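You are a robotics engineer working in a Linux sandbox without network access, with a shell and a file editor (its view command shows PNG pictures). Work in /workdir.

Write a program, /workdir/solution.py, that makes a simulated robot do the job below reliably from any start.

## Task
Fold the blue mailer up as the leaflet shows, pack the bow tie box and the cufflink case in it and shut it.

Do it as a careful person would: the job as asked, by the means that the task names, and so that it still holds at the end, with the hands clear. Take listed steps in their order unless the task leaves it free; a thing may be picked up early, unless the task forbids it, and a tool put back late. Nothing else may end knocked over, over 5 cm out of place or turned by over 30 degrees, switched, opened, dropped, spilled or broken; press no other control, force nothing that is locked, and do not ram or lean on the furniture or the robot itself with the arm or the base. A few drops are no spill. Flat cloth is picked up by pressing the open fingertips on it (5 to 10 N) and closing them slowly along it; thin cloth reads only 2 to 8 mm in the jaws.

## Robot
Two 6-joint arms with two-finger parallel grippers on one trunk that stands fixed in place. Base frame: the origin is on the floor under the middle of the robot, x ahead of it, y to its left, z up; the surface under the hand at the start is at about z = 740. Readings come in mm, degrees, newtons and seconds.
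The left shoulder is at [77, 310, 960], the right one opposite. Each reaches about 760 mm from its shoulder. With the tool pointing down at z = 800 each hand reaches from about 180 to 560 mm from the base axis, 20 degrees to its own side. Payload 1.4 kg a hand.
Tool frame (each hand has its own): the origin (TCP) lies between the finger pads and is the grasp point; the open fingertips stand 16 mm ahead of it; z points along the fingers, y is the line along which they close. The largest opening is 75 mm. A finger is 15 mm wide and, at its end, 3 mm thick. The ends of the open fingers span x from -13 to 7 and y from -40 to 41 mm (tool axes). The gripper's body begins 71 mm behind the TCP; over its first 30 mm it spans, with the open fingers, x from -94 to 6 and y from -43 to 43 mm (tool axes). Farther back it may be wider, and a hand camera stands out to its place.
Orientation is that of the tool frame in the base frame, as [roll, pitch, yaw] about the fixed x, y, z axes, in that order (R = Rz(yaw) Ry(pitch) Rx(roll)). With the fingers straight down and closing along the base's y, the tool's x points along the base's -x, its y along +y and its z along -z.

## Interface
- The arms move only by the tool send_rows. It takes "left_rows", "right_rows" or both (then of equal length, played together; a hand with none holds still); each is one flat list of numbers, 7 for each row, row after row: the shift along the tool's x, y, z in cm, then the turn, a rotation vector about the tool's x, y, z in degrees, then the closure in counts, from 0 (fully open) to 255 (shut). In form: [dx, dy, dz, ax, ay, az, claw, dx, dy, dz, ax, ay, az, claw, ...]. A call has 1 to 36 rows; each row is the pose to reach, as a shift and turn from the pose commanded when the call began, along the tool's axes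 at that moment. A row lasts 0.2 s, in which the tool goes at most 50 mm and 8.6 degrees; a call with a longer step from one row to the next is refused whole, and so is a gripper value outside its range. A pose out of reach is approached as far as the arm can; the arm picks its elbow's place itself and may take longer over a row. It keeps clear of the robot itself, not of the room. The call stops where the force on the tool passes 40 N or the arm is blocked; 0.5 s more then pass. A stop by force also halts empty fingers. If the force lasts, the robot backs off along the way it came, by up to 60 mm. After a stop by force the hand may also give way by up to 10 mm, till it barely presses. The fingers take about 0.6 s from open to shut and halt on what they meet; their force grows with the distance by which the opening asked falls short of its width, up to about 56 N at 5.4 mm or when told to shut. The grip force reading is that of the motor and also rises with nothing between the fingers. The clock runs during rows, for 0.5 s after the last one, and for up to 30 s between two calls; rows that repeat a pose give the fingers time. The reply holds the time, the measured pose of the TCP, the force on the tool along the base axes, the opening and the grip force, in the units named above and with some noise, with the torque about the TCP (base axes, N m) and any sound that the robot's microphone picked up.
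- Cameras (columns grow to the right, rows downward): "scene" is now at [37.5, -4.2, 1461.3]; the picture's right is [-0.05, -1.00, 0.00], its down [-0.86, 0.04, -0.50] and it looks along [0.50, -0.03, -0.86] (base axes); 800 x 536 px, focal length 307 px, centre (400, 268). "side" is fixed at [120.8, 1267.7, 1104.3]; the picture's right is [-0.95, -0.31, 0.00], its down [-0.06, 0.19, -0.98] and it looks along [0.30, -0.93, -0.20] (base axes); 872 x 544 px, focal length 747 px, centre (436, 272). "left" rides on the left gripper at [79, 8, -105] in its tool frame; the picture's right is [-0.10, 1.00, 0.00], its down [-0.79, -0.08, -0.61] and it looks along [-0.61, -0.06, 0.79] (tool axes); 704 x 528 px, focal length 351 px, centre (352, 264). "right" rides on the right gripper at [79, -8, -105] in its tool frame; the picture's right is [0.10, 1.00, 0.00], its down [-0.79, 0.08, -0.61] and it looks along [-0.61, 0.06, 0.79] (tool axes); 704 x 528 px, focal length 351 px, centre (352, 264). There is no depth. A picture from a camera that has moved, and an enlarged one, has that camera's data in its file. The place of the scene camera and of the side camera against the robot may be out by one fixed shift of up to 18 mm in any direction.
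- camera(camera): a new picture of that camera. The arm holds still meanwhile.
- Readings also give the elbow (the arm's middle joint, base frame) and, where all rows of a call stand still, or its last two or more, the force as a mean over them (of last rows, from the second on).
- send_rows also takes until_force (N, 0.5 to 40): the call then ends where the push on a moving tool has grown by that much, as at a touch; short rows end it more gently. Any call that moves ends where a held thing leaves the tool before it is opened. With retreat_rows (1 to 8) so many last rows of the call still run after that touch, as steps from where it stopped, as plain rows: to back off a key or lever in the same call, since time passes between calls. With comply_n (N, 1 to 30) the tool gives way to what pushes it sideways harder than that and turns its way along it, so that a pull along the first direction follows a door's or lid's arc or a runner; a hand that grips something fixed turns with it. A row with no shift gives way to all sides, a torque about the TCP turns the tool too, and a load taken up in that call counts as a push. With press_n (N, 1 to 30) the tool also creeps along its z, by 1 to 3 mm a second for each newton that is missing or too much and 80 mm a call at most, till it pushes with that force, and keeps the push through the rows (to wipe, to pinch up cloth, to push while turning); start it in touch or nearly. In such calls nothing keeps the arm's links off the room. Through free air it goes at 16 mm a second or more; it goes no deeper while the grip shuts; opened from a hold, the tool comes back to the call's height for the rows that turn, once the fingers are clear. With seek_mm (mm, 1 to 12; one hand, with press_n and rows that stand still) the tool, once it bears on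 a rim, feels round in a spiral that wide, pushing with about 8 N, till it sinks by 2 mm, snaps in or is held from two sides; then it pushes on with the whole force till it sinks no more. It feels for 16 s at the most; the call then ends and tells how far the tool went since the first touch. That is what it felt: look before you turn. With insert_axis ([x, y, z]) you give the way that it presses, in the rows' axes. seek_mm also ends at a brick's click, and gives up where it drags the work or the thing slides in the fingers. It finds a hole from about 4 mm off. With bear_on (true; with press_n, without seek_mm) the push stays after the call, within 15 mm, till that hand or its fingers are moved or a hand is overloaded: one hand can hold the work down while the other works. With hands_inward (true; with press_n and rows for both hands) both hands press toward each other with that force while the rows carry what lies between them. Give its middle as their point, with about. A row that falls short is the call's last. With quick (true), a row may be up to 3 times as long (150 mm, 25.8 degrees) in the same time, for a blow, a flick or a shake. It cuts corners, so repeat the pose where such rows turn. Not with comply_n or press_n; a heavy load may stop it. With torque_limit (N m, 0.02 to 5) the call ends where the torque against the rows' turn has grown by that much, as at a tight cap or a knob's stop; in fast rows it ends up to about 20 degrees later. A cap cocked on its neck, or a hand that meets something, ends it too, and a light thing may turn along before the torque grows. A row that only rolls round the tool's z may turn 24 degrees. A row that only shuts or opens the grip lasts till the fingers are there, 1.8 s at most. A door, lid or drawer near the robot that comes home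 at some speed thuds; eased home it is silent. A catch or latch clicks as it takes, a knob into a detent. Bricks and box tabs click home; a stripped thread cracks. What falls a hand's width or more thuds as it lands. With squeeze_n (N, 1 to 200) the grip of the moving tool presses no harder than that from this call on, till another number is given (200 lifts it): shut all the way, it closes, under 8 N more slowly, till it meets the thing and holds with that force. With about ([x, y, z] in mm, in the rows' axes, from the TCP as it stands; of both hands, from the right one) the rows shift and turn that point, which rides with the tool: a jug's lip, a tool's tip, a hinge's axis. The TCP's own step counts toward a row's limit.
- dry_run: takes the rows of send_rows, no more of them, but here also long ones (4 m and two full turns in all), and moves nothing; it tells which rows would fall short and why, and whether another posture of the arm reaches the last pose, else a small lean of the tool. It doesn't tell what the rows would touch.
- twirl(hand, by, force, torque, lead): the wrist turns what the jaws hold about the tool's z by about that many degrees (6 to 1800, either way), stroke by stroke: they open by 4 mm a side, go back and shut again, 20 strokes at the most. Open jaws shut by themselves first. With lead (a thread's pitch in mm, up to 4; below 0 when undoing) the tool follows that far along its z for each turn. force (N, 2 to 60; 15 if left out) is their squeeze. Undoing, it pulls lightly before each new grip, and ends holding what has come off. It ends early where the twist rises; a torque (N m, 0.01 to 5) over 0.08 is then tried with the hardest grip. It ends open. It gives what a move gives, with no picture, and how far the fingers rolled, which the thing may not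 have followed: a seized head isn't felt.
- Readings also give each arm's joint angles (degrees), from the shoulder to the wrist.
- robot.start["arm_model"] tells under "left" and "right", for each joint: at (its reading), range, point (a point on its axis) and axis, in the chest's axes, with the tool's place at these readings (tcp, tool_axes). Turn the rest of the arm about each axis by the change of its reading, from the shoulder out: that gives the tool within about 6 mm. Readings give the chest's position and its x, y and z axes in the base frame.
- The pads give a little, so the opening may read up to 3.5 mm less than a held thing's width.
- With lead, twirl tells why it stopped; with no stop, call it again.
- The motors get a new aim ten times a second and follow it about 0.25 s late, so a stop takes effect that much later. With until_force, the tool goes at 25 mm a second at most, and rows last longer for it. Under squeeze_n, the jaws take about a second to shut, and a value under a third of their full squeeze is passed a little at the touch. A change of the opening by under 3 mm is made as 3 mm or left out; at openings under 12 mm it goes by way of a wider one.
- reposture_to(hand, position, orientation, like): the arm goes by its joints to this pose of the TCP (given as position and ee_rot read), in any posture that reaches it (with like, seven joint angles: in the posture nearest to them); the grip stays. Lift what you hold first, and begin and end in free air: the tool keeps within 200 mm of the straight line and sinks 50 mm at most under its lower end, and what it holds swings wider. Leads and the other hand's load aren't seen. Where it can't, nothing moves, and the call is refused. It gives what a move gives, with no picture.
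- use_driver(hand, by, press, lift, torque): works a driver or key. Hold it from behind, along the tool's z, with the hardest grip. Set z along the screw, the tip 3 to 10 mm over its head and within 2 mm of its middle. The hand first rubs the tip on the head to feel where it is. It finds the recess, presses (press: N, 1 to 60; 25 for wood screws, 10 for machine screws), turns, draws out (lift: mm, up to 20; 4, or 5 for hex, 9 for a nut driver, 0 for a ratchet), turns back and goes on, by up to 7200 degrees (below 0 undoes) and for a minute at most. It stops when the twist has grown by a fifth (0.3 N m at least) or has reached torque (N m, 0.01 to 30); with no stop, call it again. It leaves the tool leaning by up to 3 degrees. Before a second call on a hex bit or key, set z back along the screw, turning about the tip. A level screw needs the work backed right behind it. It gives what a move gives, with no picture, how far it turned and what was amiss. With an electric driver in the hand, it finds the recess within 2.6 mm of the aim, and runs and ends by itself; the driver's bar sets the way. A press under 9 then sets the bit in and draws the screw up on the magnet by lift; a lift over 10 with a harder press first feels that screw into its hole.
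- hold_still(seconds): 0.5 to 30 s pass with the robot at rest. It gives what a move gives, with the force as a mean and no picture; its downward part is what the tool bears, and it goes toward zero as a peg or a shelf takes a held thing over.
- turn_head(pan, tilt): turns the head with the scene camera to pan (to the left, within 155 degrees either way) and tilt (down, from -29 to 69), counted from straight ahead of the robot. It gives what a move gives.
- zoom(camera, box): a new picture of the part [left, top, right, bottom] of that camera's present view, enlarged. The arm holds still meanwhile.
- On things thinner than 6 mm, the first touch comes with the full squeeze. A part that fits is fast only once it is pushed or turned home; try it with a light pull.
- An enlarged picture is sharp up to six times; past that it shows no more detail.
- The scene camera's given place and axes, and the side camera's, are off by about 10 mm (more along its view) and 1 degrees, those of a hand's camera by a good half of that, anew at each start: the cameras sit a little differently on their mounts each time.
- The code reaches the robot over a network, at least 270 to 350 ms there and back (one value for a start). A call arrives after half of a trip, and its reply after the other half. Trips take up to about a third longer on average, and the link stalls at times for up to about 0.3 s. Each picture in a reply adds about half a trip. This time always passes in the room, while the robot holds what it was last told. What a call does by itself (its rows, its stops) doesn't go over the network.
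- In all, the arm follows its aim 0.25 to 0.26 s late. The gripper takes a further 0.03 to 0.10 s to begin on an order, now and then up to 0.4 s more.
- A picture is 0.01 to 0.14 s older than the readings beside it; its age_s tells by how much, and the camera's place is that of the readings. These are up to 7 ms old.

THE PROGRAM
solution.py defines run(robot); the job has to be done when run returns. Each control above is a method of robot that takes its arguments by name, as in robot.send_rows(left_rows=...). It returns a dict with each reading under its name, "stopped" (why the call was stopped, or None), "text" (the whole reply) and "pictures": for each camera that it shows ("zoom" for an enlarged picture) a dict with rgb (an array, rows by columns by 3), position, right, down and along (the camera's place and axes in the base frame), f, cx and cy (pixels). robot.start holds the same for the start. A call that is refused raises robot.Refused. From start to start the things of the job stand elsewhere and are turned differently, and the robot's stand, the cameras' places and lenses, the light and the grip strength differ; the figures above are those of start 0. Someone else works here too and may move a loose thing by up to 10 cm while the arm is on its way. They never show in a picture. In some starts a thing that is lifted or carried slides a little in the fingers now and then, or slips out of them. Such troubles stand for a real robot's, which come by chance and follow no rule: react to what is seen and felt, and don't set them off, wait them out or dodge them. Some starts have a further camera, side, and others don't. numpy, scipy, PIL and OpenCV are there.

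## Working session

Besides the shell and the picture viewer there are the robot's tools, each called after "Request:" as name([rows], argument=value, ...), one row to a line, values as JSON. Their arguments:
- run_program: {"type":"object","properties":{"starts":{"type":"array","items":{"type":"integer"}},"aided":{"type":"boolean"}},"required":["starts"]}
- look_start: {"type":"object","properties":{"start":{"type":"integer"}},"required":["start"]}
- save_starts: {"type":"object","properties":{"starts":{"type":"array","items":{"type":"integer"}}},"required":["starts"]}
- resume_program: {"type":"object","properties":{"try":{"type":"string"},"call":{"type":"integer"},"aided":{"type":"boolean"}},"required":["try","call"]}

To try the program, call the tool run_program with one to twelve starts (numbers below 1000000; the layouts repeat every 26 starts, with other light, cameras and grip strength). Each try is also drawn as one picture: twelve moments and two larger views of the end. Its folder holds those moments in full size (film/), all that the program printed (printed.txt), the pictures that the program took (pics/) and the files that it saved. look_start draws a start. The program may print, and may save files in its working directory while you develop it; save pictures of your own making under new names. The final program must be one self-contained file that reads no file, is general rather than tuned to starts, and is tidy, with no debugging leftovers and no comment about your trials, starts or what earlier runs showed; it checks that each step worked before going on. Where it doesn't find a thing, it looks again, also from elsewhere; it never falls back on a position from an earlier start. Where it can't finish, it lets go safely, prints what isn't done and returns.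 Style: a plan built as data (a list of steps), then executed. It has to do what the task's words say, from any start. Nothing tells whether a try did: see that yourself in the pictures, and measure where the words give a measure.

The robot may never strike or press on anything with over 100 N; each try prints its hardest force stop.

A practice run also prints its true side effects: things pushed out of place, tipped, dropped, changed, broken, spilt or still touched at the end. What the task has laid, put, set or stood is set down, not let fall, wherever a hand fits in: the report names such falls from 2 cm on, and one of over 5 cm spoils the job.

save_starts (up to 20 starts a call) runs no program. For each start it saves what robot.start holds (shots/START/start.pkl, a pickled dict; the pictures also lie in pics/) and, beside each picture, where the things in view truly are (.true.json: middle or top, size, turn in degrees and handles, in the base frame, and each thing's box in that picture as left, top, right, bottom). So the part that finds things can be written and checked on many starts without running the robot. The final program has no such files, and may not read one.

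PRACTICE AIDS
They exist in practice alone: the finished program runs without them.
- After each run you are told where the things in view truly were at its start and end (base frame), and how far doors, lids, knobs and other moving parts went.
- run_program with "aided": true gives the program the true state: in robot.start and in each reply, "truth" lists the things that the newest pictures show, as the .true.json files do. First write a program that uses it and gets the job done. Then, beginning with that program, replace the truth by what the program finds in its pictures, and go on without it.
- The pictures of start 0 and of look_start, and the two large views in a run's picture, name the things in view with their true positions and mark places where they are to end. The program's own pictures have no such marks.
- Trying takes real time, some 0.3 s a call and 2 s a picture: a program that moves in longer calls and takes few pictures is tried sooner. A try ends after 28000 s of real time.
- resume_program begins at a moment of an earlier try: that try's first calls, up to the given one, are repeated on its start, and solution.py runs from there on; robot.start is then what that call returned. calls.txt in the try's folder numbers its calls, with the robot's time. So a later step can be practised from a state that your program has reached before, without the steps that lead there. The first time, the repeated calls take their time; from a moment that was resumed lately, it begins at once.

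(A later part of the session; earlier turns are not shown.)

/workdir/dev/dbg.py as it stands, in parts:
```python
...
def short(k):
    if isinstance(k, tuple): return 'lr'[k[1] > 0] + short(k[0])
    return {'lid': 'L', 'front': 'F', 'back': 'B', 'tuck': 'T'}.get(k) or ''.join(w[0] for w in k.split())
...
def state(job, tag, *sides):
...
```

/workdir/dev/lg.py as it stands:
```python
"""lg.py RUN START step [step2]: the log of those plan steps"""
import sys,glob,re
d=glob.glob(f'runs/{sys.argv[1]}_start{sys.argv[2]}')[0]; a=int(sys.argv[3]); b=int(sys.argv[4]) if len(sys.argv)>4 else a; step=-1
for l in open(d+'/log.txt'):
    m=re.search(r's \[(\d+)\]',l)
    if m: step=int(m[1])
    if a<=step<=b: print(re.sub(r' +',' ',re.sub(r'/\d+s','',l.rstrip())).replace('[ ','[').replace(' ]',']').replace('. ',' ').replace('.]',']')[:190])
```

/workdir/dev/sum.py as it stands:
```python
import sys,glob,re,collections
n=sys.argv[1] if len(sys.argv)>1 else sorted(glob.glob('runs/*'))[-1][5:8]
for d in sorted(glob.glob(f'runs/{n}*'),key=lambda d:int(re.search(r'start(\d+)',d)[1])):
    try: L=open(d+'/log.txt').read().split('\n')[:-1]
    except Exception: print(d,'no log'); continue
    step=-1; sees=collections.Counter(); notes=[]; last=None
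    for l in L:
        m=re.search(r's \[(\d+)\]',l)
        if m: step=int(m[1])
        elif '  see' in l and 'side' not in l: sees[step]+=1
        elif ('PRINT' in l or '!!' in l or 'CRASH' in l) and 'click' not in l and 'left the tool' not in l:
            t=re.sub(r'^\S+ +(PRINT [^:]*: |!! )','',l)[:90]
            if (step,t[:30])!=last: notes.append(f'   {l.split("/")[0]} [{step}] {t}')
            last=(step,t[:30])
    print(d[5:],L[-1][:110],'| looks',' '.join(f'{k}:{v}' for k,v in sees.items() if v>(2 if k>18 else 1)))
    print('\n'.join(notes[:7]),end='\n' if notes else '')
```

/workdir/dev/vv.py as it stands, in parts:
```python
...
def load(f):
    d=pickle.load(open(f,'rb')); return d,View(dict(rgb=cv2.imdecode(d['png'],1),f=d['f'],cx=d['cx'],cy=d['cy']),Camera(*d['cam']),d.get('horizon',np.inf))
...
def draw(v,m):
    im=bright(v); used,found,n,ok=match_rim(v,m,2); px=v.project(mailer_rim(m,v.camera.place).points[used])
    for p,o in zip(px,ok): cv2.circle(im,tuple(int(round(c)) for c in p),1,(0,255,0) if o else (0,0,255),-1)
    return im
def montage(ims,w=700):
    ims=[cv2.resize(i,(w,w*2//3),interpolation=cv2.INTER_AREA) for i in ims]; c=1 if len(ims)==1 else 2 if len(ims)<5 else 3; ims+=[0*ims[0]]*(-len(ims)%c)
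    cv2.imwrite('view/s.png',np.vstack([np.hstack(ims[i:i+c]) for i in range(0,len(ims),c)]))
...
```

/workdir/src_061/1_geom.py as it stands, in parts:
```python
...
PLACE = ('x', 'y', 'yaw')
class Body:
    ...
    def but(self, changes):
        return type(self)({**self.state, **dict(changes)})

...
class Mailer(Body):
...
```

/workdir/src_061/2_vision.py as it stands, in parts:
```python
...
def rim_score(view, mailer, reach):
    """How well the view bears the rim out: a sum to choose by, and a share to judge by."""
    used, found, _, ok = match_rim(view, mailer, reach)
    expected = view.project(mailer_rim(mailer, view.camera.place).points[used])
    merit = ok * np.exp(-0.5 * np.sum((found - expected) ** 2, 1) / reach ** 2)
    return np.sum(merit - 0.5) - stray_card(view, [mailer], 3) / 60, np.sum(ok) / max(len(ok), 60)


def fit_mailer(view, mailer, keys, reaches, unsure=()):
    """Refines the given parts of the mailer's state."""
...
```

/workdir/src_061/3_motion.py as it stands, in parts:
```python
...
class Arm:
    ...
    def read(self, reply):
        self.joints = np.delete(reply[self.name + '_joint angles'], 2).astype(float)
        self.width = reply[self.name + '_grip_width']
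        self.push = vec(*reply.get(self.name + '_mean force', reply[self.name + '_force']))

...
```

Request:
run_program(starts=[0,10,12,19,24], aided=true)

```text
start 0: the program ran to its end; ended at 777 s after 301 calls; force stops 0; side effects: none; picture: runs/061_start0/film.png
truly, at the start (base frame, mm): blue mailer middle [479.0, -92.0, 741.0], turned -23.0 degrees; bow tie box middle [473.0, 455.0, 749.0], turned -57.0 degrees; blue mailer inside top [481.0, -89.0, 743.0], turned -23.0 degrees; cufflink case middle [477.0, -418.0, 751.0], turned -136.0 degrees; blue mailer left front ear middle [332.0, -129.0, 741.0], turned to -0.0 degrees (shut 90.0, open 0.0); blue mailer front wall middle [443.0, -177.0, 741.0], turned to 0.0 degrees (shut 90.0, open 0.0); blue mailer left outer wall middle [358.0, -41.0, 741.0], turned to -0.0 degrees (shut 90.0, open 0.0); blue mailer left wall top middle [324.0, -26.0, 741.0], turned to -0.0 degrees (shut 90.0, open 0.0); blue mailer left inner wall middle [290.0, -12.0, 741.0], turned to -0.0 degrees (shut 90.0, open 0.0); blue mailer right front ear middle [555.0, -224.0, 741.0], turned to -0.0 degrees (shut 90.0, open 0.0); blue mailer left back ear middle [403.0, 39.0, 741.0], turned to 0.0 degrees (shut 90.0, open 0.0); blue mailer back wall middle [515.0, -7.0, 741.0], turned to -0.0 degrees (shut 90.0, open 0.0); blue mailer right outer wall middle [601.0, -144.0, 741.0], turned to -0.0 degrees (shut 90.0, open 0.0); blue mailer right wall top middle [635.0, -158.0, 741.0], turned to 0.0 degrees (shut 90.0, open 0.0); blue mailer right back ear middle [626.0, -56.0, 741.0], turned to 0.0 degrees (shut 90.0, open 0.0); blue mailer right inner wall middle [668.0, -173.0, 741.0], turned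 to 0.0 degrees (shut 90.0, open 0.0)
truly, at the end (base frame, mm): blue mailer middle [455.0, 1.0, 741.0], turned -87.0 degrees; bow tie box middle [485.0, 10.0, 752.0], turned 93.0 degrees; blue mailer inside top [459.0, 1.0, 743.0], turned -87.0 degrees; cufflink case middle [433.0, -10.0, 754.0], turned -87.0 degrees; blue mailer left wall top middle [450.0, 96.0, 809.0], turned to 82.5 degrees (shut 90.0, open 0.0); blue mailer left front ear middle [417.0, 94.0, 774.0], turned to 89.5 degrees (shut 90.0, open 0.0); blue mailer right front ear middle [427.0, -96.0, 774.0], turned to 89.5 degrees (shut 90.0, open 0.0); blue mailer right wall top middle [460.0, -94.0, 809.0], turned to 81.4 degrees (shut 90.0, open 0.0); blue mailer left outer wall middle [450.0, 99.0, 775.0], turned to 89.6 degrees (shut 90.0, open 0.0)
truly, parts that move: blue mailer left front ear turns from 90 (shut) to 0 (open) degrees: -0 at the start, -7.9 to 161.7 on the way, 89.5 at the end; blue mailer front wall turns from 90 (shut) to 0 (open) degrees: 0 at the start, 0 to 140.2 on the way, 89.4 at the end; blue mailer left outer wall turns from 90 (shut) to 0 (open) degrees: -0 at the start, -0 to 90.4 on the way, 89.6 at the end; blue mailer left wall top turns from 90 (shut) to 0 (open) degrees: -0 at the start, -0.1 to 98.7 on the way, 82.5 at the end; blue mailer left inner wall turns from 90 (shut) to 0 (open) degrees: -0 at the start, -0 to 100.9 on the way, 96.9 at the end; blue mailer right front ear turns from 90 (shut) to 0 (open) degrees: -0 at the start, -7.9 to 158.2 on the way, 89.5 at the end; blue mailer left back ear turns from 90 (shut) to 0 (open) degrees: 0 at the start, -42.6 to 153.1 on the way, 89.5 at the end; blue mailer back wall turns from 90 (shut) to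 0 (open) degrees: -0 at the start, -0 to 150.5 on the way, 90.9 at the end

start 10: the program ran to its end; ended at 1261 s after 455 calls; force stops 0; side effects: none; picture: runs/061_start10/film.png
truly, at the start (base frame, mm): blue mailer middle [552.0, 69.0, 741.0], turned 31.0 degrees; bow tie box middle [589.0, 399.0, 749.0], turned 170.0 degrees; blue mailer inside top [550.0, 73.0, 743.0], turned 31.0 degrees; cufflink case middle [520.0, -401.0, 751.0], turned 176.0 degrees; blue mailer left lid wing middle [361.0, 168.0, 741.0], turned to 0.0 degrees (shut 90.0, open 0.0); blue mailer left back ear middle [401.0, 84.0, 741.0], turned to 0.0 degrees (shut 90.0, open 0.0); blue mailer lid middle [457.0, 226.0, 741.0], turned to -0.0 degrees (shut 90.0, open 0.0); blue mailer back wall middle [504.0, 148.0, 741.0], turned to -0.0 degrees (shut 90.0, open 0.0); blue mailer tuck flap middle [411.0, 300.0, 741.0], turned to -0.0 degrees (shut 90.0, open 0.0); blue mailer left outer wall middle [440.0, 0.0, 741.0], turned to -0.0 degrees (shut 90.0, open 0.0); blue mailer left wall top middle [408.0, -19.0, 741.0], turned to -0.0 degrees (shut 90.0, open 0.0); blue mailer left inner wall middle [377.0, -38.0, 741.0], turned to -0.0 degrees (shut 90.0, open 0.0); blue mailer right lid wing middle [552.0, 284.0, 741.0], turned to 0.0 degrees (shut 90.0, open 0.0); blue mailer right back ear middle [608.0, 210.0, 741.0], turned to 0.0 degrees (shut 90.0, open 0.0); blue mailer left front ear middle [496.0, -72.0, 741.0], turned to -0.0 degrees (shut 90.0, open 0.0); blue mailer front wall middle [600.0, -9.0, 741.0], turned to 0.0 degrees (shut 90.0, open 0.0)
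truly, at the end (base frame, mm): blue mailer middle [458.0, 8.0, 741.0], turned -82.0 degrees; bow tie box middle [485.0, 15.0, 752.0], turned -83.0 degrees; blue mailer inside top [462.0, 9.0, 743.0], turned -82.0 degrees; cufflink case middle [432.0, -3.0, 754.0], turned -84.0 degrees; blue mailer left wall top middle [444.0, 102.0, 809.0], turned to 81.1 degrees (shut 90.0, open 0.0); blue mailer left front ear middle [411.0, 98.0, 774.0], turned to 89.5 degrees (shut 90.0, open 0.0)
truly, parts that move: blue mailer left lid wing turns from 90 (shut) to 0 (open) degrees: 0 at the start, 0 to 91.7 on the way, 89.1 at the end; blue mailer left back ear turns from 90 (shut) to 0 (open) degrees: 0 at the start, -55.4 to 152.9 on the way, 89.5 at the end; blue mailer lid turns from 90 (shut) to 0 (open) degrees: -0 at the start, -10.3 to 91.5 on the way, 91.4 at the end; blue mailer back wall turns from 90 (shut) to 0 (open) degrees: -0 at the start, -0 to 154.1 on the way, 90.9 at the end; blue mailer tuck flap turns from 90 (shut) to 0 (open) degrees: -0 at the start, -0 to 126.4 on the way, 88.2 at the end; blue mailer left outer wall turns from 90 (shut) to 0 (open) degrees: -0 at the start, -1.5 to 90.4 on the way, 89.7 at the end; blue mailer left wall top turns from 90 (shut) to 0 (open) degrees: -0 at the start, -0 to 98 on the way, 81.1 at the end; blue mailer left inner wall turns from 90 (shut) to 0 (open) degrees: -0 at the start, -0 to 109.9 on the way, 98.3 at the end

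start 12: the program ran to its end; ended at 998 s after 382 calls; force stops 0; side effects: none; picture: runs/061_start12/film.png
truly, at the start (base frame, mm): blue mailer middle [329.0, 11.0, 741.0], turned -82.0 degrees; bow tie box middle [335.0, 408.0, 749.0], turned -90.0 degrees; blue mailer inside top [333.0, 12.0, 743.0], turned -82.0 degrees; cufflink case middle [321.0, -333.0, 751.0], turned -99.0 degrees; blue mailer right outer wall middle [347.0, -119.0, 741.0], turned to -0.0 degrees (shut 90.0, open 0.0); blue mailer right wall top middle [352.0, -156.0, 741.0], turned to 0.0 degrees (shut 90.0, open 0.0); blue mailer right front ear middle [255.0, -121.0, 741.0], turned to -0.0 degrees (shut 90.0, open 0.0); blue mailer right inner wall middle [357.0, -192.0, 741.0], turned to 0.0 degrees (shut 90.0, open 0.0); blue mailer right back ear middle [436.0, -96.0, 741.0], turned to 0.0 degrees (shut 90.0, open 0.0); blue mailer front wall middle [237.0, -1.0, 741.0], turned to 0.0 degrees (shut 90.0, open 0.0); blue mailer back wall middle [420.0, 24.0, 741.0], turned to -0.0 degrees (shut 90.0, open 0.0); blue mailer left outer wall middle [310.0, 142.0, 741.0], turned to -0.0 degrees (shut 90.0, open 0.0); blue mailer left wall top middle [305.0, 179.0, 741.0], turned to 0.0 degrees (shut 90.0, open 0.0); blue mailer left inner wall middle [300.0, 215.0, 741.0], turned to 0.0 degrees (shut 90.0, open 0.0); blue mailer left front ear middle [222.0, 119.0, 741.0], turned to -0.0 degrees (shut 90.0, open 0.0); blue mailer left back ear middle [402.0, 144.0, 741.0], turned to 0.0 degrees (shut 90.0, open 0.0)
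truly, at the end (base frame, mm): blue mailer middle [427.0, 4.0, 741.0], turned -85.0 degrees; bow tie box middle [456.0, 17.0, 752.0], turned -85.0 degrees; blue mailer inside top [431.0, 4.0, 743.0], turned -85.0 degrees; cufflink case middle [405.0, -14.0, 754.0], turned -85.0 degrees; blue mailer right front ear middle [402.0, -93.0, 774.0], turned to 89.5 degrees (shut 90.0, open 0.0); blue mailer left wall top middle [419.0, 99.0, 809.0], turned to 81.0 degrees (shut 90.0, open 0.0); blue mailer right wall top middle [435.0, -91.0, 809.0], turned to 80.6 degrees (shut 90.0, open 0.0); blue mailer left front ear middle [386.0, 96.0, 774.0], turned to 89.5 degrees (shut 90.0, open 0.0); blue mailer left outer wall middle [418.0, 102.0, 775.0], turned to 89.7 degrees (shut 90.0, open 0.0); blue mailer right outer wall middle [435.0, -94.0, 775.0], turned to 89.7 degrees (shut 90.0, open 0.0); blue mailer left inner wall middle [419.0, 95.0, 777.0], turned to 98.3 degrees (shut 90.0, open 0.0)
truly, parts that move: blue mailer right outer wall turns from 90 (shut) to 0 (open) degrees: -0 at the start, -0 to 90.4 on the way, 89.7 at the end; blue mailer right wall top turns from 90 (shut) to 0 (open) degrees: 0 at the start, 0 to 98.9 on the way, 80.6 at the end; blue mailer right front ear turns from 90 (shut) to 0 (open) degrees: -0 at the start, -8.6 to 159.7 on the way, 89.5 at the end; blue mailer right inner wall turns from 90 (shut) to 0 (open) degrees: 0 at the start, -0.1 to 105.4 on the way, 98.7 at the end; blue mailer right back ear turns from 90 (shut) to 0 (open) degrees: 0 at the start, -42.1 to 151.4 on the way, 89.5 at the end; blue mailer front wall turns from 90 (shut) to 0 (open) degrees: 0 at the start, 0 to 140.5 on the way, 89.5 at the end; blue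 mailer back wall turns from 90 (shut) to 0 (open) degrees: -0 at the start, -0.1 to 150.4 on the way, 90.9 at the end; blue mailer left outer wall turns from 90 (shut) to 0 (open) degrees: -0 at the start, -0 to 90.4 on the way, 89.7 at the end

start 19: the program ran to its end; ended at 1072 s after 407 calls; force stops 1, the hardest at 40 N; side effects: none; picture: runs/061_start19/film.png
truly, at the start (base frame, mm): blue mailer middle [511.0, 108.0, 741.0], turned 140.0 degrees; bow tie box middle [606.0, 332.0, 749.0], turned 113.0 degrees; blue mailer inside top [509.0, 105.0, 743.0], turned 140.0 degrees; cufflink case middle [457.0, -252.0, 751.0], turned -84.0 degrees; blue mailer right inner wall middle [353.0, 239.0, 741.0], turned to 0.0 degrees (shut 90.0, open 0.0); blue mailer right wall top middle [381.0, 216.0, 741.0], turned to 0.0 degrees (shut 90.0, open 0.0); blue mailer right outer wall middle [410.0, 192.0, 741.0], turned to -0.0 degrees (shut 90.0, open 0.0); blue mailer right back ear middle [360.0, 115.0, 741.0], turned to 0.0 degrees (shut 90.0, open 0.0); blue mailer right front ear middle [476.0, 256.0, 741.0], turned to -0.0 degrees (shut 90.0, open 0.0); blue mailer tuck flap middle [339.0, -100.0, 741.0], turned to -0.0 degrees (shut 90.0, open 0.0); blue mailer right lid wing middle [308.0, 38.0, 741.0], turned to 0.0 degrees (shut 90.0, open 0.0); blue mailer lid middle [395.0, -33.0, 741.0], turned to -0.0 degrees (shut 90.0, open 0.0); blue mailer back wall middle [452.0, 37.0, 741.0], turned to -0.0 degrees (shut 90.0, open 0.0); blue mailer left lid wing middle [481.0, -105.0, 741.0], turned to 0.0 degrees (shut 90.0, open 0.0); blue mailer front wall middle [570.0, 179.0, 741.0], turned to 0.0 degrees (shut 90.0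, open 0.0); blue mailer left back ear middle [547.0, -39.0, 741.0], turned to 0.0 degrees (shut 90.0, open 0.0)
truly, at the end (base frame, mm): blue mailer middle [435.0, 5.0, 741.0], turned -80.0 degrees; bow tie box middle [460.0, 22.0, 752.0], turned 100.0 degrees; blue mailer inside top [439.0, 5.0, 743.0], turned -80.0 degrees; cufflink case middle [413.0, -9.0, 754.0], turned -81.0 degrees; blue mailer left wall top middle [418.0, 98.0, 809.0], turned to 81.0 degrees (shut 90.0, open 0.0); blue mailer left front ear middle [386.0, 92.0, 774.0], turned to 89.5 degrees (shut 90.0, open 0.0); blue mailer left outer wall middle [417.0, 102.0, 775.0], turned to 89.7 degrees (shut 90.0, open 0.0); blue mailer right front ear middle [420.0, -95.0, 774.0], turned to 89.5 degrees (shut 90.0, open 0.0); blue mailer left inner wall middle [419.0, 95.0, 777.0], turned to 98.4 degrees (shut 90.0, open 0.0); blue mailer left lid wing middle [421.0, 91.0, 781.0], turned to 89.1 degrees (shut 90.0, open 0.0)
truly, parts that move: blue mailer right inner wall turns from 90 (shut) to 0 (open) degrees: 0 at the start, -0.1 to 99 on the way, 94.4 at the end; blue mailer right wall top turns from 90 (shut) to 0 (open) degrees: 0 at the start, -0.1 to 98.7 on the way, 85 at the end; blue mailer right outer wall turns from 90 (shut) to 0 (open) degrees: -0 at the start, -0.2 to 90.4 on the way, 89.6 at the end; blue mailer right back ear turns from 90 (shut) to 0 (open) degrees: 0 at the start, -54.4 to 155.6 on the way, 89.5 at the end; blue mailer right front ear turns from 90 (shut) to 0 (open) degrees: -0 at the start, -10.5 to 160.2 on the way, 89.5 at the end; blue mailer tuck flap turns from 90 (shut) to 0 (open) degrees: -0 at the start, -0 to 128.4 on the way, 88.2 at the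 end; blue mailer right lid wing turns from 90 (shut) to 0 (open) degrees: 0 at the start, 0 to 93.1 on the way, 89.1 at the end; blue mailer lid turns from 90 (shut) to 0 (open) degrees: -0 at the start, -15.2 to 91.5 on the way, 91.4 at the end

start 24: the program ran to its end; ended at 906 s after 364 calls; force stops 0; side effects: none; picture: runs/061_start24/film.png
truly, at the start (base frame, mm): blue mailer middle [423.0, 53.0, 741.0], turned -34.0 degrees; bow tie box middle [315.0, 457.0, 749.0], turned 155.0 degrees; blue mailer inside top [426.0, 57.0, 743.0], turned -34.0 degrees; cufflink case middle [309.0, -130.0, 751.0], turned 96.0 degrees; blue mailer left back ear middle [375.0, 197.0, 741.0], turned to 0.0 degrees (shut 90.0, open 0.0); blue mailer left inner wall middle [254.0, 169.0, 741.0], turned to 0.0 degrees (shut 90.0, open 0.0); blue mailer left wall top middle [284.0, 149.0, 741.0], turned to 0.0 degrees (shut 90.0, open 0.0); blue mailer left front ear middle [272.0, 47.0, 741.0], turned to -0.0 degrees (shut 90.0, open 0.0); blue mailer left outer wall middle [314.0, 128.0, 741.0], turned to -0.0 degrees (shut 90.0, open 0.0); blue mailer front wall middle [371.0, -23.0, 741.0], turned to 0.0 degrees (shut 90.0, open 0.0); blue mailer left lid wing middle [435.0, 268.0, 741.0], turned to 0.0 degrees (shut 90.0, open 0.0); blue mailer back wall middle [476.0, 130.0, 741.0], turned to -0.0 degrees (shut 90.0, open 0.0); blue mailer right front ear middle [472.0, -91.0, 741.0], turned to -0.0 degrees (shut 90.0, open 0.0); blue mailer lid middle [527.0, 204.0, 741.0], turned to -0.0 degrees (shut 90.0, open 0.0); blue mailer right outer wall middle [532.0, -21.0, 741.0], turned to -0.0 degrees (shut 90.0, open 0.0); blue mailer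 tuck flap middle [576.0, 276.0, 741.0], turned to -0.0 degrees (shut 90.0, open 0.0)
truly, at the end (base frame, mm): blue mailer middle [412.0, 6.0, 741.0], turned -85.0 degrees; bow tie box middle [443.0, 20.0, 752.0], turned 95.0 degrees; blue mailer inside top [416.0, 7.0, 743.0], turned -85.0 degrees; cufflink case middle [396.0, -4.0, 754.0], turned 94.0 degrees; blue mailer left wall top middle [404.0, 101.0, 809.0], turned to 88.2 degrees (shut 90.0, open 0.0); blue mailer right front ear middle [387.0, -91.0, 774.0], turned to 89.5 degrees (shut 90.0, open 0.0); blue mailer left front ear middle [372.0, 99.0, 774.0], turned to 89.5 degrees (shut 90.0, open 0.0); blue mailer right wall top middle [420.0, -88.0, 809.0], turned to 80.7 degrees (shut 90.0, open 0.0); blue mailer left outer wall middle [404.0, 105.0, 775.0], turned to 89.6 degrees (shut 90.0, open 0.0); blue mailer right outer wall middle [420.0, -92.0, 775.0], turned to 89.7 degrees (shut 90.0, open 0.0); blue mailer left inner wall middle [405.0, 98.0, 776.0], turned to 91.2 degrees (shut 90.0, open 0.0)
truly, parts that move: blue mailer left back ear turns from 90 (shut) to 0 (open) degrees: 0 at the start, -58.6 to 151.2 on the way, 89.5 at the end; blue mailer left inner wall turns from 90 (shut) to 0 (open) degrees: 0 at the start, 0 to 109.6 on the way, 91.2 at the end; blue mailer left wall top turns from 90 (shut) to 0 (open) degrees: 0 at the start, 0 to 98.6 on the way, 88.2 at the end; blue mailer left front ear turns from 90 (shut) to 0 (open) degrees: -0 at the start, -10.3 to 157.7 on the way, 89.5 at the end; blue mailer left outer wall turns from 90 (shut) to 0 (open) degrees: -0 at the start, -0 to 90.4 on the way, 89.6 at the end; blue mailer front wall turns from 90 (shut) to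 0 (open) degrees: 0 at the start, 0 to 141.3 on the way, 89.3 at the end; blue mailer left lid wing turns from 90 (shut) to 0 (open) degrees: 0 at the start, 0 to 90.5 on the way, 89.1 at the end; blue mailer back wall turns from 90 (shut) to 0 (open) degrees: -0 at the start, -0 to 155 on the way, 91.1 at the end
```

```bash
cd /workdir; python3 dev/sum.py
```

```text
061_start0 301/777s DONE | looks 10:2 21:3
061_start10 455/1261s DONE | looks 5:2 10:2 21:24
   334 [21] stopped in row 2 (left hand): the arm was blocked (arm near the other arm); the commanded 
   334 [21] a move was stopped in row 2 (left hand): the arm was blocked (arm near the other arm); the
   355 [21] stopped in row 2 (left hand): the arm was blocked (arm near the other arm); the commanded 
   355 [21] a move was stopped in row 2 (left hand): the arm was blocked (arm near the other arm); the
   376 [21] stopped in row 2 (left hand): the arm was blocked (arm near the other arm); the commanded 
   376 [21] a move was stopped in row 2 (left hand): the arm was blocked (arm near the other arm); the
   409 [21] stopped in row 2 (left hand): the arm was blocked (arm near the other arm); the commanded 
061_start12 382/998s DONE | looks 5:2 6:2 10:2 21:11
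   334 [21] left hand out of reach, approached as far as the arm can: row 1 (row 1: the arm would meet
   334 [21] right hand out of reach, approached as far as the arm can: row 1 (row 1: the arm would mee
   335 [21] stopped in row 1 (left hand): the arm was blocked (arm near the other arm); the commanded 
   335 [21] a move was stopped in row 1 (left hand): the arm was blocked (arm near the other arm); the
   336 [21] left hand out of reach, approached as far as the arm can: row 2 (row 2: the arm would meet
   357 [21] right hand out of reach, approached as far as the arm can: row 1 (row 1: the arm would mee
   358 [21] stopped in row 1 (left hand): the arm was blocked (arm near the other arm); the commanded 
061_start19 407/1072s DONE | looks 5:2 10:2 21:12
   345 [21] right hand out of reach, approached as far as the arm can: row 1 (row 1: the arm would mee
   346 [21] stopped in row 1 (left hand): the arm was blocked (arm near the other arm); the commanded 
   346 [21] a move was stopped in row 1 (left hand): the arm was blocked (arm near the other arm); the
   366 [21] left hand out of reach, approached as far as the arm can: row 1 (row 1: the arm would meet
   367 [21] stopped in row 1 (left hand): the arm was blocked (arm near the other arm); the commanded 
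   367 [21] a move was stopped in row 1 (left hand): the arm was blocked (arm near the other arm); the
   385 [21] left hand out of reach, approached as far as the arm can: row 26 (row 26: the arm would me
061_start24 364/905s DONE | looks 5:2 6:2 10:2 14:2 17:2 19:3 21:3
```

```bash
cd /workdir && cp -r src src_061; python3 dev/lg.py 061 12 19 21 | cut -c1-175 | head -64
```

```text
271 [19] fold the wings into the box
275  r[128.7 37.5 137.2] F[-0 6 -0] w2.1 l[-129.2 37.4 137.4] F[-0 5 0] w2.1 rw=20 lw=20 M[421 3 742] y-91 t0
276  r[85.3 7 134.5] F[5 -4 -0] w2.1 l[-84 9 135.6] F[-2 -1 1] w2.1 rw=91 lw=93 L=4 T=16 M[421 4 742] y-91 t0
277  r[89.4 -20.7 98.3] F[-3 -0 6] w2.1 l[-89.6 -21.7 98.1] F[3 -1 2] w2.1 rw=88 lw=88 M[421 4 743] y-91 t1
278  r[176.6 -49.7 132.3] F[-2 2 -3] w18.1 lw=88 L=36 rw=87 T=16 M[422 3 743] y-91 t1
280  r[0.2 -24.4 176.7] F[-1 1 3] w0.0 T=18 lw=88 L=36 rw=88 M[421 4 742] y-90 t0
281  l[-179 -51.5 128.3] F[4 2 -2] w18.1 T=18 L=36 lw=88 rw=88 M[420 4 741] y-91 t0
283  r[-1.2 -68.1 109.6] F[-1 3 2] w0.0 T=18 L=71 rw=89 lw=89 M[420 4 742] y-91 t0
284  r[1 -4.6 227.3] F[1 -3 -2] w0.0 lw=88 T=17 L=59 rw=88 M[420 4 741] y-91 t0
286 see 0.91 [421.2 -1.7 -91.5] err [1.2 -5.7 -0.5] t0 L=62/? lw=83/88 rw=82/88
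288 see 0.81 [415.9 3.3 -90.4] err [-4.1 -0.7 0.6] t0 L=62/59 T=15/17 rw!82/88
289 [20] fold the tuck flap
293  l[-1.9 67.4 53.6] F[2 9 -2] w0.0 r[1.2 -110.3 121.3] F[3 -6 -1] w0.0 T=18 L=58 lw=88 rw=88 M[422 4 741] y-90 t0
294  l[-0.5 64.6 52.8] F[-2 6 -1] w0.0 r[3.5 -108.8 114.2] F[1 -5 3] w0.0 T=24 L=58 lw=88 rw=88 M[422 4 741] y-90 t0
295  l[-0.8 65.4 52.7] F[-1 6 -2] w0.0 r[4.2 -108.1 94.7] F[2 -3 5] w0.0 T=40 L=60 lw=88 rw=88 M[423 3 741] y-89 t0
296  l[-2.1 72.3 54.6] F[-2 4 -3] w0.0 r[6 -98.9 89.6] F[-1 -4 2] w0.0 T=44 L=60 lw=88 rw=88 M[429 4 741] y-88 t0
297  l[-5.6 70.3 54.6] F[-2 3 -1] w0.0 r[2.5 -58.5 81.2] F[3 -5 3] w0.0 T=95 L=44 lw=88 rw=88 M[428 7 741] y-87 t0
298  l[-0.6 64 56.5] F[-2 2 -1] w0.0 r[-1.6 -40.1 78.2] F[-0 -1 2] w0.0 T=118 L=39 rw=88 lw=88 M[421 6 742] y-89 t0
300  l[-0.7 63.8 56.8] F[-3 2 -2] w0.0 r[-1.4 -40 77.8] F[-1 0 1] w0.0 T=118 L=39 rw=88 lw=88 M[421 6 741] y-88 t0
301  l[-131.4 81 80.4] F[-0 -2 -0] w0.0 r[60.7 -101.1 185.1] F[-1 -1 -2] w0.0 lw=88 T=70 rw=88 L=40 M[421 6 741] y-88 t0
303 see 0.66 [422.9 -0.1 -89.2] err [1.9 -6.1 -1.2] t0 L=43/? T=68/?
305 see 0.84 [416.9 4.9 -88.6] err [-4.1 -1.1 -0.6] t0 L=42/40 T=68/70
306 [21] shut the lid
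310  l[-2 66.7 53] F[3 8 -1] w0.0 r[-0.4 -41.7 159.8] F[2 -3 -0] w61.0 T=73 L=40 lw=88 rw=88 M[421 6 741] y-88 t0
311  l[-0.5 64 53.9] F[-0 7 -1] w0.0 r[-0.8 -31.1 149.4] F[-0 -0 4] w61.0 T=91 L=40 lw=88 rw=88 M[421 6 741] y-88 t0
312  l[-0.3 63.1 53.9] F[0 6 -2] w0.0 r[1.5 -24.8 140.7] F[0 -1 3] w53.0 T=106 L=40 rw=88 lw=88 M[420 5 741] y-88 t0
313  l[-0.5 62.1 53.4] F[-1 0 -2] w0.0 r[-0.1 -26.3 120.6] F[2 -2 5] w44.8 T=118 L=46 rw=88 lw=88 M[420 5 741] y-88 t0
314  l[-0.2 62.1 56.4] F[-1 4 -1] w0.0 r[-0.7 -29.3 113.6] F[2 -3 4] w39.3 T=121 L=52 rw=88 lw=88 M[420 5 741] y-87 t0
315  l[-0 61.8 56.1] F[-2 2 -0] w0.0 r[-1.8 -36.7 102.5] F[2 -1 5] w34.2 T=120 L=62 rw=88 lw=88 M[420 5 741] y-87 t0
316  l[1.5 62.2 57.3] F[-1 -2 -0] w0.0 r[-0.5 -43.8 94.1] F[0 1 3] w29.4 T=117 L=69 rw=89 lw=89 M[419 3 741] y-87 t0
318  l[1.7 65.8 57.9] F[1 2 -0] w0.0 r[0.3 -62 56] F[1 -1 9] w54.7 T=88 L=91 rw=89 lw=89 M[417 3 741] y-87 t0
319  r[-0.3 -45.4 107.6] F[-0 -0 -4] w54.5 L=91 T=88 lw=89 rw=89 M[417 3 741] y-87 t0
320  l[-129.8 84.2 82.5] F[0 3 -2] w0.0 r[0.4 -45.6 167.9] F[-0 -0 -2] w54.5 lw=89 L=91 T=88 rw=89 M[417 3 741] y-87 t0
322 see 0.64 [419.4 -2.4 -88.1] err [2.4 -5.4 -1.1] t0 L=51/? T=63/? rw!82/89
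324 see 0.87 [413.9 2.2 -87.9] err [-3.1 -0.8 -0.9] t0 L=94/91 T=72/88 rw!82/89
334 !! left hand out of reach, approached as far as the arm can: row 1 (row 1: the arm would meet the other arm; short by 12.0 mm and 0.0 degrees)
334 !! right hand out of reach, approached as far as the arm can: row 1 (row 1: the arm would meet the other arm; short by 13.0 mm and 1.0 degrees)
335 !! stopped in row 1 (left hand): the arm was blocked (arm near the other arm); the commanded pose is now the measured one
335 PRINT fold the tuck flap: a move was stopped in row 1 (left hand): the arm was blocked (arm near the other arm); the commanded pose is now the measured one
336 !! left hand out of reach, approached as far as the arm can: row 2 (row 2: the arm would meet the other arm; short by 3.0 mm and 0.0 degrees)
337  l[-30.7 82.4 160.4] F[1 3 -2] w0.0 T=88 L=92 rw=89 lw=89 M[423 4 741] y-86 t0
338  r[26.3 -85.5 114] F[-1 -0 -2] w0.0 T=88 L=92 rw=89 lw=89 M[423 4 741] y-86 t0
339  l[-489.4 -142 176.7] F[2 -2 -1] w0.0 T=88 L=92 rw=89 lw=89 M[423 4 741] y-86 t0
341  r[473.3 -176.2 175.5] F[1 2 0] w0.0 lw=89 rw=89 M[423 4 741] y-86 t0
344 see 0.60 [425.3 -1.8 -86.9] err [2.3 -5.8 -0.9] t0 L=52/? T=50/?
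345 see 0.88 [424.4 -2 -86.9] err [1.4 -6 -0.9] t0 L=52/? T=72/?
347 see 0.87 [419.7 2.6 -86.9] err [-3.3 -1.4 -0.9] t0 L=91/92 T=74/88 rw!82/89
357 !! left hand out of reach, approached as far as the arm can: row 1 (row 1: the arm would meet the other arm; short by 7.0 mm and 0.0 degrees)
357 !! right hand out of reach, approached as far as the arm can: row 1 (row 1: the arm would meet the other arm; short by 17.0 mm and 1.0 degrees)
358 !! stopped in row 1 (left hand): the arm was blocked (arm near the other arm); the commanded pose is now the measured one
358 PRINT fold the tuck flap: a move was stopped in row 1 (left hand): the arm was blocked (arm near the other arm); the commanded pose is now the measured one
359  l[-29.2 79.8 158.8] F[0 -1 -2] w0.0 T=88 L=92 rw=89 lw=89 M[426 4 741] y-85 t0
360  r[26.7 -84.2 113.4] F[-0 1 -1] w0.0 T=88 L=92 rw=89 lw=89 M[427 4 741] y-85 t0
361  l[-491.2 -137.6 180.3] F[-1 4 0] w0.0 T=88 L=92 rw=89 lw=89 M[427 4 741] y-85 t0
363  r[472.3 -189.4 174.8] F[0 1 0] w0.0 M[427 4 741] y-85 t0
366 see 0.59 [429 -1.6 -85.8] err [2 -5.6 -0.8] t0 L=51/? T=71/?
367 see 0.89 [428.2 -1.7 -85.8] err [1.2 -5.7 -0.8] t0 L=54/? T=88/?
369 see 0.87 [423 2.8 -85.6] err [-4 -1.2 -0.6] t0 L=91/92 T=88/88 rw!82/89
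375  r[2.3 -47.2 68.1] F[-2 3 7] w0.0 T=88 L=92 rw=89 lw=89 M[427 4 741] y-85 t0
376  r[0.8 -34.3 152.5] F[-1 0 -2] w0.0 L=92 T=88 rw=89 lw=89 M[427 4 741] y-85 t0
378 see 0.60 [428.9 -1.5 -85.9] err [1.9 -5.5 -0.9] t0 L=58/? T=96/?
379 see 0.89 [428.2 -1.8 -85.8] err [1.2 -5.8 -0.8] t0 L=54/? T=88/?
381 see 0.87 [423 2.9 -85.5] err [-4 -1.1 -0.5] t0 L=94/92 T=88/88 rw!82/89
382 DONE
```

```bash
cd /workdir && python3 dev/lg.py 061 0 20 21 | cut -c1-150
```

```text
261 [20] fold the tuck flap
265  l[-1.7 67.5 52.3] F[3 8 -2] w0.0 r[0.7 -103.2 133.5] F[2 -5 0] w0.0 T=18 L=54 lw=88 rw=88 M[455 1 741] y-89 t0
266  l[0.2 65.4 53.4] F[-3 0 -0] w0.0 r[4.4 -102.5 124.5] F[-3 -1 4] w0.0 T=26 L=54 lw=88 rw=88 M[456 0 741] y-88 t0
267  l[-0.4 66.2 53.9] F[-1 2 -3] w0.0 r[5 -104.1 105.5] F[1 -3 5] w0.0 T=40 L=56 lw=88 rw=88 M[456 0 741] y-87 t0
268  l[-2.9 72.5 57.1] F[-3 0 -2] w0.0 r[4.7 -95.5 94.3] F[-1 -1 1] w0.0 T=47 L=57 lw=88 rw=88 M[464 3 742] y-86 t1
269  l[-4.1 72.9 57.6] F[-3 1 -1] w0.0 r[-1.8 -55.5 83.8] F[2 -5 2] w0.0 T=95 L=43 lw=88 rw=88 M[464 6 741] y-87 t0
270  l[1.5 67.6 59.5] F[-1 6 0] w0.0 r[-0.6 -38.4 76.8] F[-2 2 1] w0.0 T=117 L=41 rw=88 lw=88 M[459 2 741] y-87 t0
272  l[2.3 65.5 59.1] F[-0 8 1] w0.0 r[-0.4 -39.9 77.3] F[-1 1 -1] w0.0 T=118 L=40 rw=88 lw=88 M[457 2 741] y-88 t0
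273  l[-132.3 83.6 80] F[1 3 -1] w0.0 r[60.8 -97.6 186.8] F[-1 -2 -3] w0.0 lw=88 T=70 rw=88 L=40 M[457 2 741] y-88 t0
275 see 0.73 [445 2.1 -87.7] err [-12 0.1 0.3] t0 L=43/? T=70/?
277 see 0.79 [441.7 7.8 -86.9] err [-15.3 5.8 1.1] t0 L=44/40 T=67/70
278 [21] shut the lid
282  l[-1 65.8 51.9] F[3 11 -2] w0.0 r[1.1 -41.9 157.3] F[1 -2 0] w60.9 T=73 L=40 lw=88 rw=88 M[457 2 741] y-87 t0
283  l[-0.8 65.1 53.1] F[2 7 -1] w0.0 r[0.3 -30 146.8] F[1 -1 3] w60.9 T=95 L=40 lw=88 rw=88 M[457 2 741] y-87 t0
284  l[-1.3 63.7 55] F[1 7 -1] w0.0 r[1.1 -23.9 139.3] F[0 -1 4] w52.5 T=110 L=40 rw=88 lw=88 M[457 2 741] y-87 t0
285  l[-1.3 63.1 54.6] F[-2 2 -1] w0.0 r[0.9 -26.6 121.1] F[1 -0 4] w44.7 T=119 L=46 rw=88 lw=88 M[457 2 741] y-87 t0
286  l[-0.5 62.6 55] F[-3 -1 -2] w0.0 r[-0.7 -27.6 114.6] F[-0 -2 4] w39.1 T=125 L=50 rw=88 lw=88 M[457 2 741] y-87 t0
287  l[-0.4 62.6 56.1] F[-2 -1 -1] w0.0 r[-1.3 -32.3 108] F[-1 3 2] w31.9 T=128 L=57 rw=88 lw=88 M[457 2 741] y-87 t0
288 !! stopped in row 3 (right hand): the held thing left the tool; the commanded pose is now the measured one
289  l[3.3 60.5 59.4] F[-3 -3 -0] w0.0 r[-2.1 -44 96.3] F[-0 2 6] w28.4 T=123 L=67 rw=89 lw=89 M[455 1 742] y-87 t0
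291  l[1.3 64.5 56.7] F[0 1 -0] w0.0 r[-0.1 -62.9 54.9] F[1 -1 9] w55.7 T=88 L=91 lw=89 rw=89 M[455 1 741] y-87 t0
292  r[-0.7 -46.2 106.8] F[-2 3 -2] w55.4 L=91 T=88 lw=89 rw=89 M[455 1 741] y-87 t0
293  l[-133 83.8 79.6] F[1 5 -1] w0.0 r[-0.1 -46 166.6] F[-0 -1 -3] w55.4 lw=89 L=91 T=88 rw=89 M[455 1 741] y-87 t0
297 see 0.61 [443.5 1.3 -87.2] err [-11.5 0.3 -0.2] t0 L=54/? T=57/?
298 see 0.91 [443 1.1 -87.2] err [-12 0.1 -0.2] t0 L=61/? T=101/?
300 see 0.90 [440.8 7 -86.9] err [-14.2 6 0.1] t0 L=91/91 T=101/88
301 DONE
```

```bash
cd /workdir && cat > /tmp/v.py <<'E'
import sys; sys.argv=['x']; exec(open('dev/vv.py').read())
ims=[]
for f in ('runs/061_start12/view_322.pkl','runs/061_start12/view_324.pkl'):
    d,v=load(f); m=Mailer(d['found'])
    for ch in ({},{'lid':91,'tuck':88}):
        g=fit_mailer(v,m.but(ch),PLACE,(6,4,3)); sys.stdout.write('%s %s %s\n'%(g['lid'],g['tuck'],rim_score(v,g,2))); ims.append(draw(v,g))
sys.stdout.write(str({short(k):round(a) for k,a in m.state.items() if k not in PLACE})+'\n')
montage(ims,750)
E
python3 /tmp/v.py
```

```text
50.688182530832044 62.843240937026145 (np.float64(24.94664329692931), np.float64(0.6504424778761062))
91 88 (np.float64(-0.46926862323374774), np.float64(0.5177664974619289))
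93.81864767681725 71.99755069343828 (np.float64(-143.83034107995093), np.float64(0.8680555555555556))
91 88 (np.float64(-143.98169836131754), np.float64(0.8785714285714286))
{'B': 90, 'F': 88, 'T': 72, 'lbe': 89, 'rbe': 89, 'lfe': 89, 'rfe': 89, 'lo': 89, 'lt': 82, 'li': 98, 'ro': 90, 'rt': 82, 'ri': 98, 'L': 94, 'lw': 83, 'rw': 82}
```

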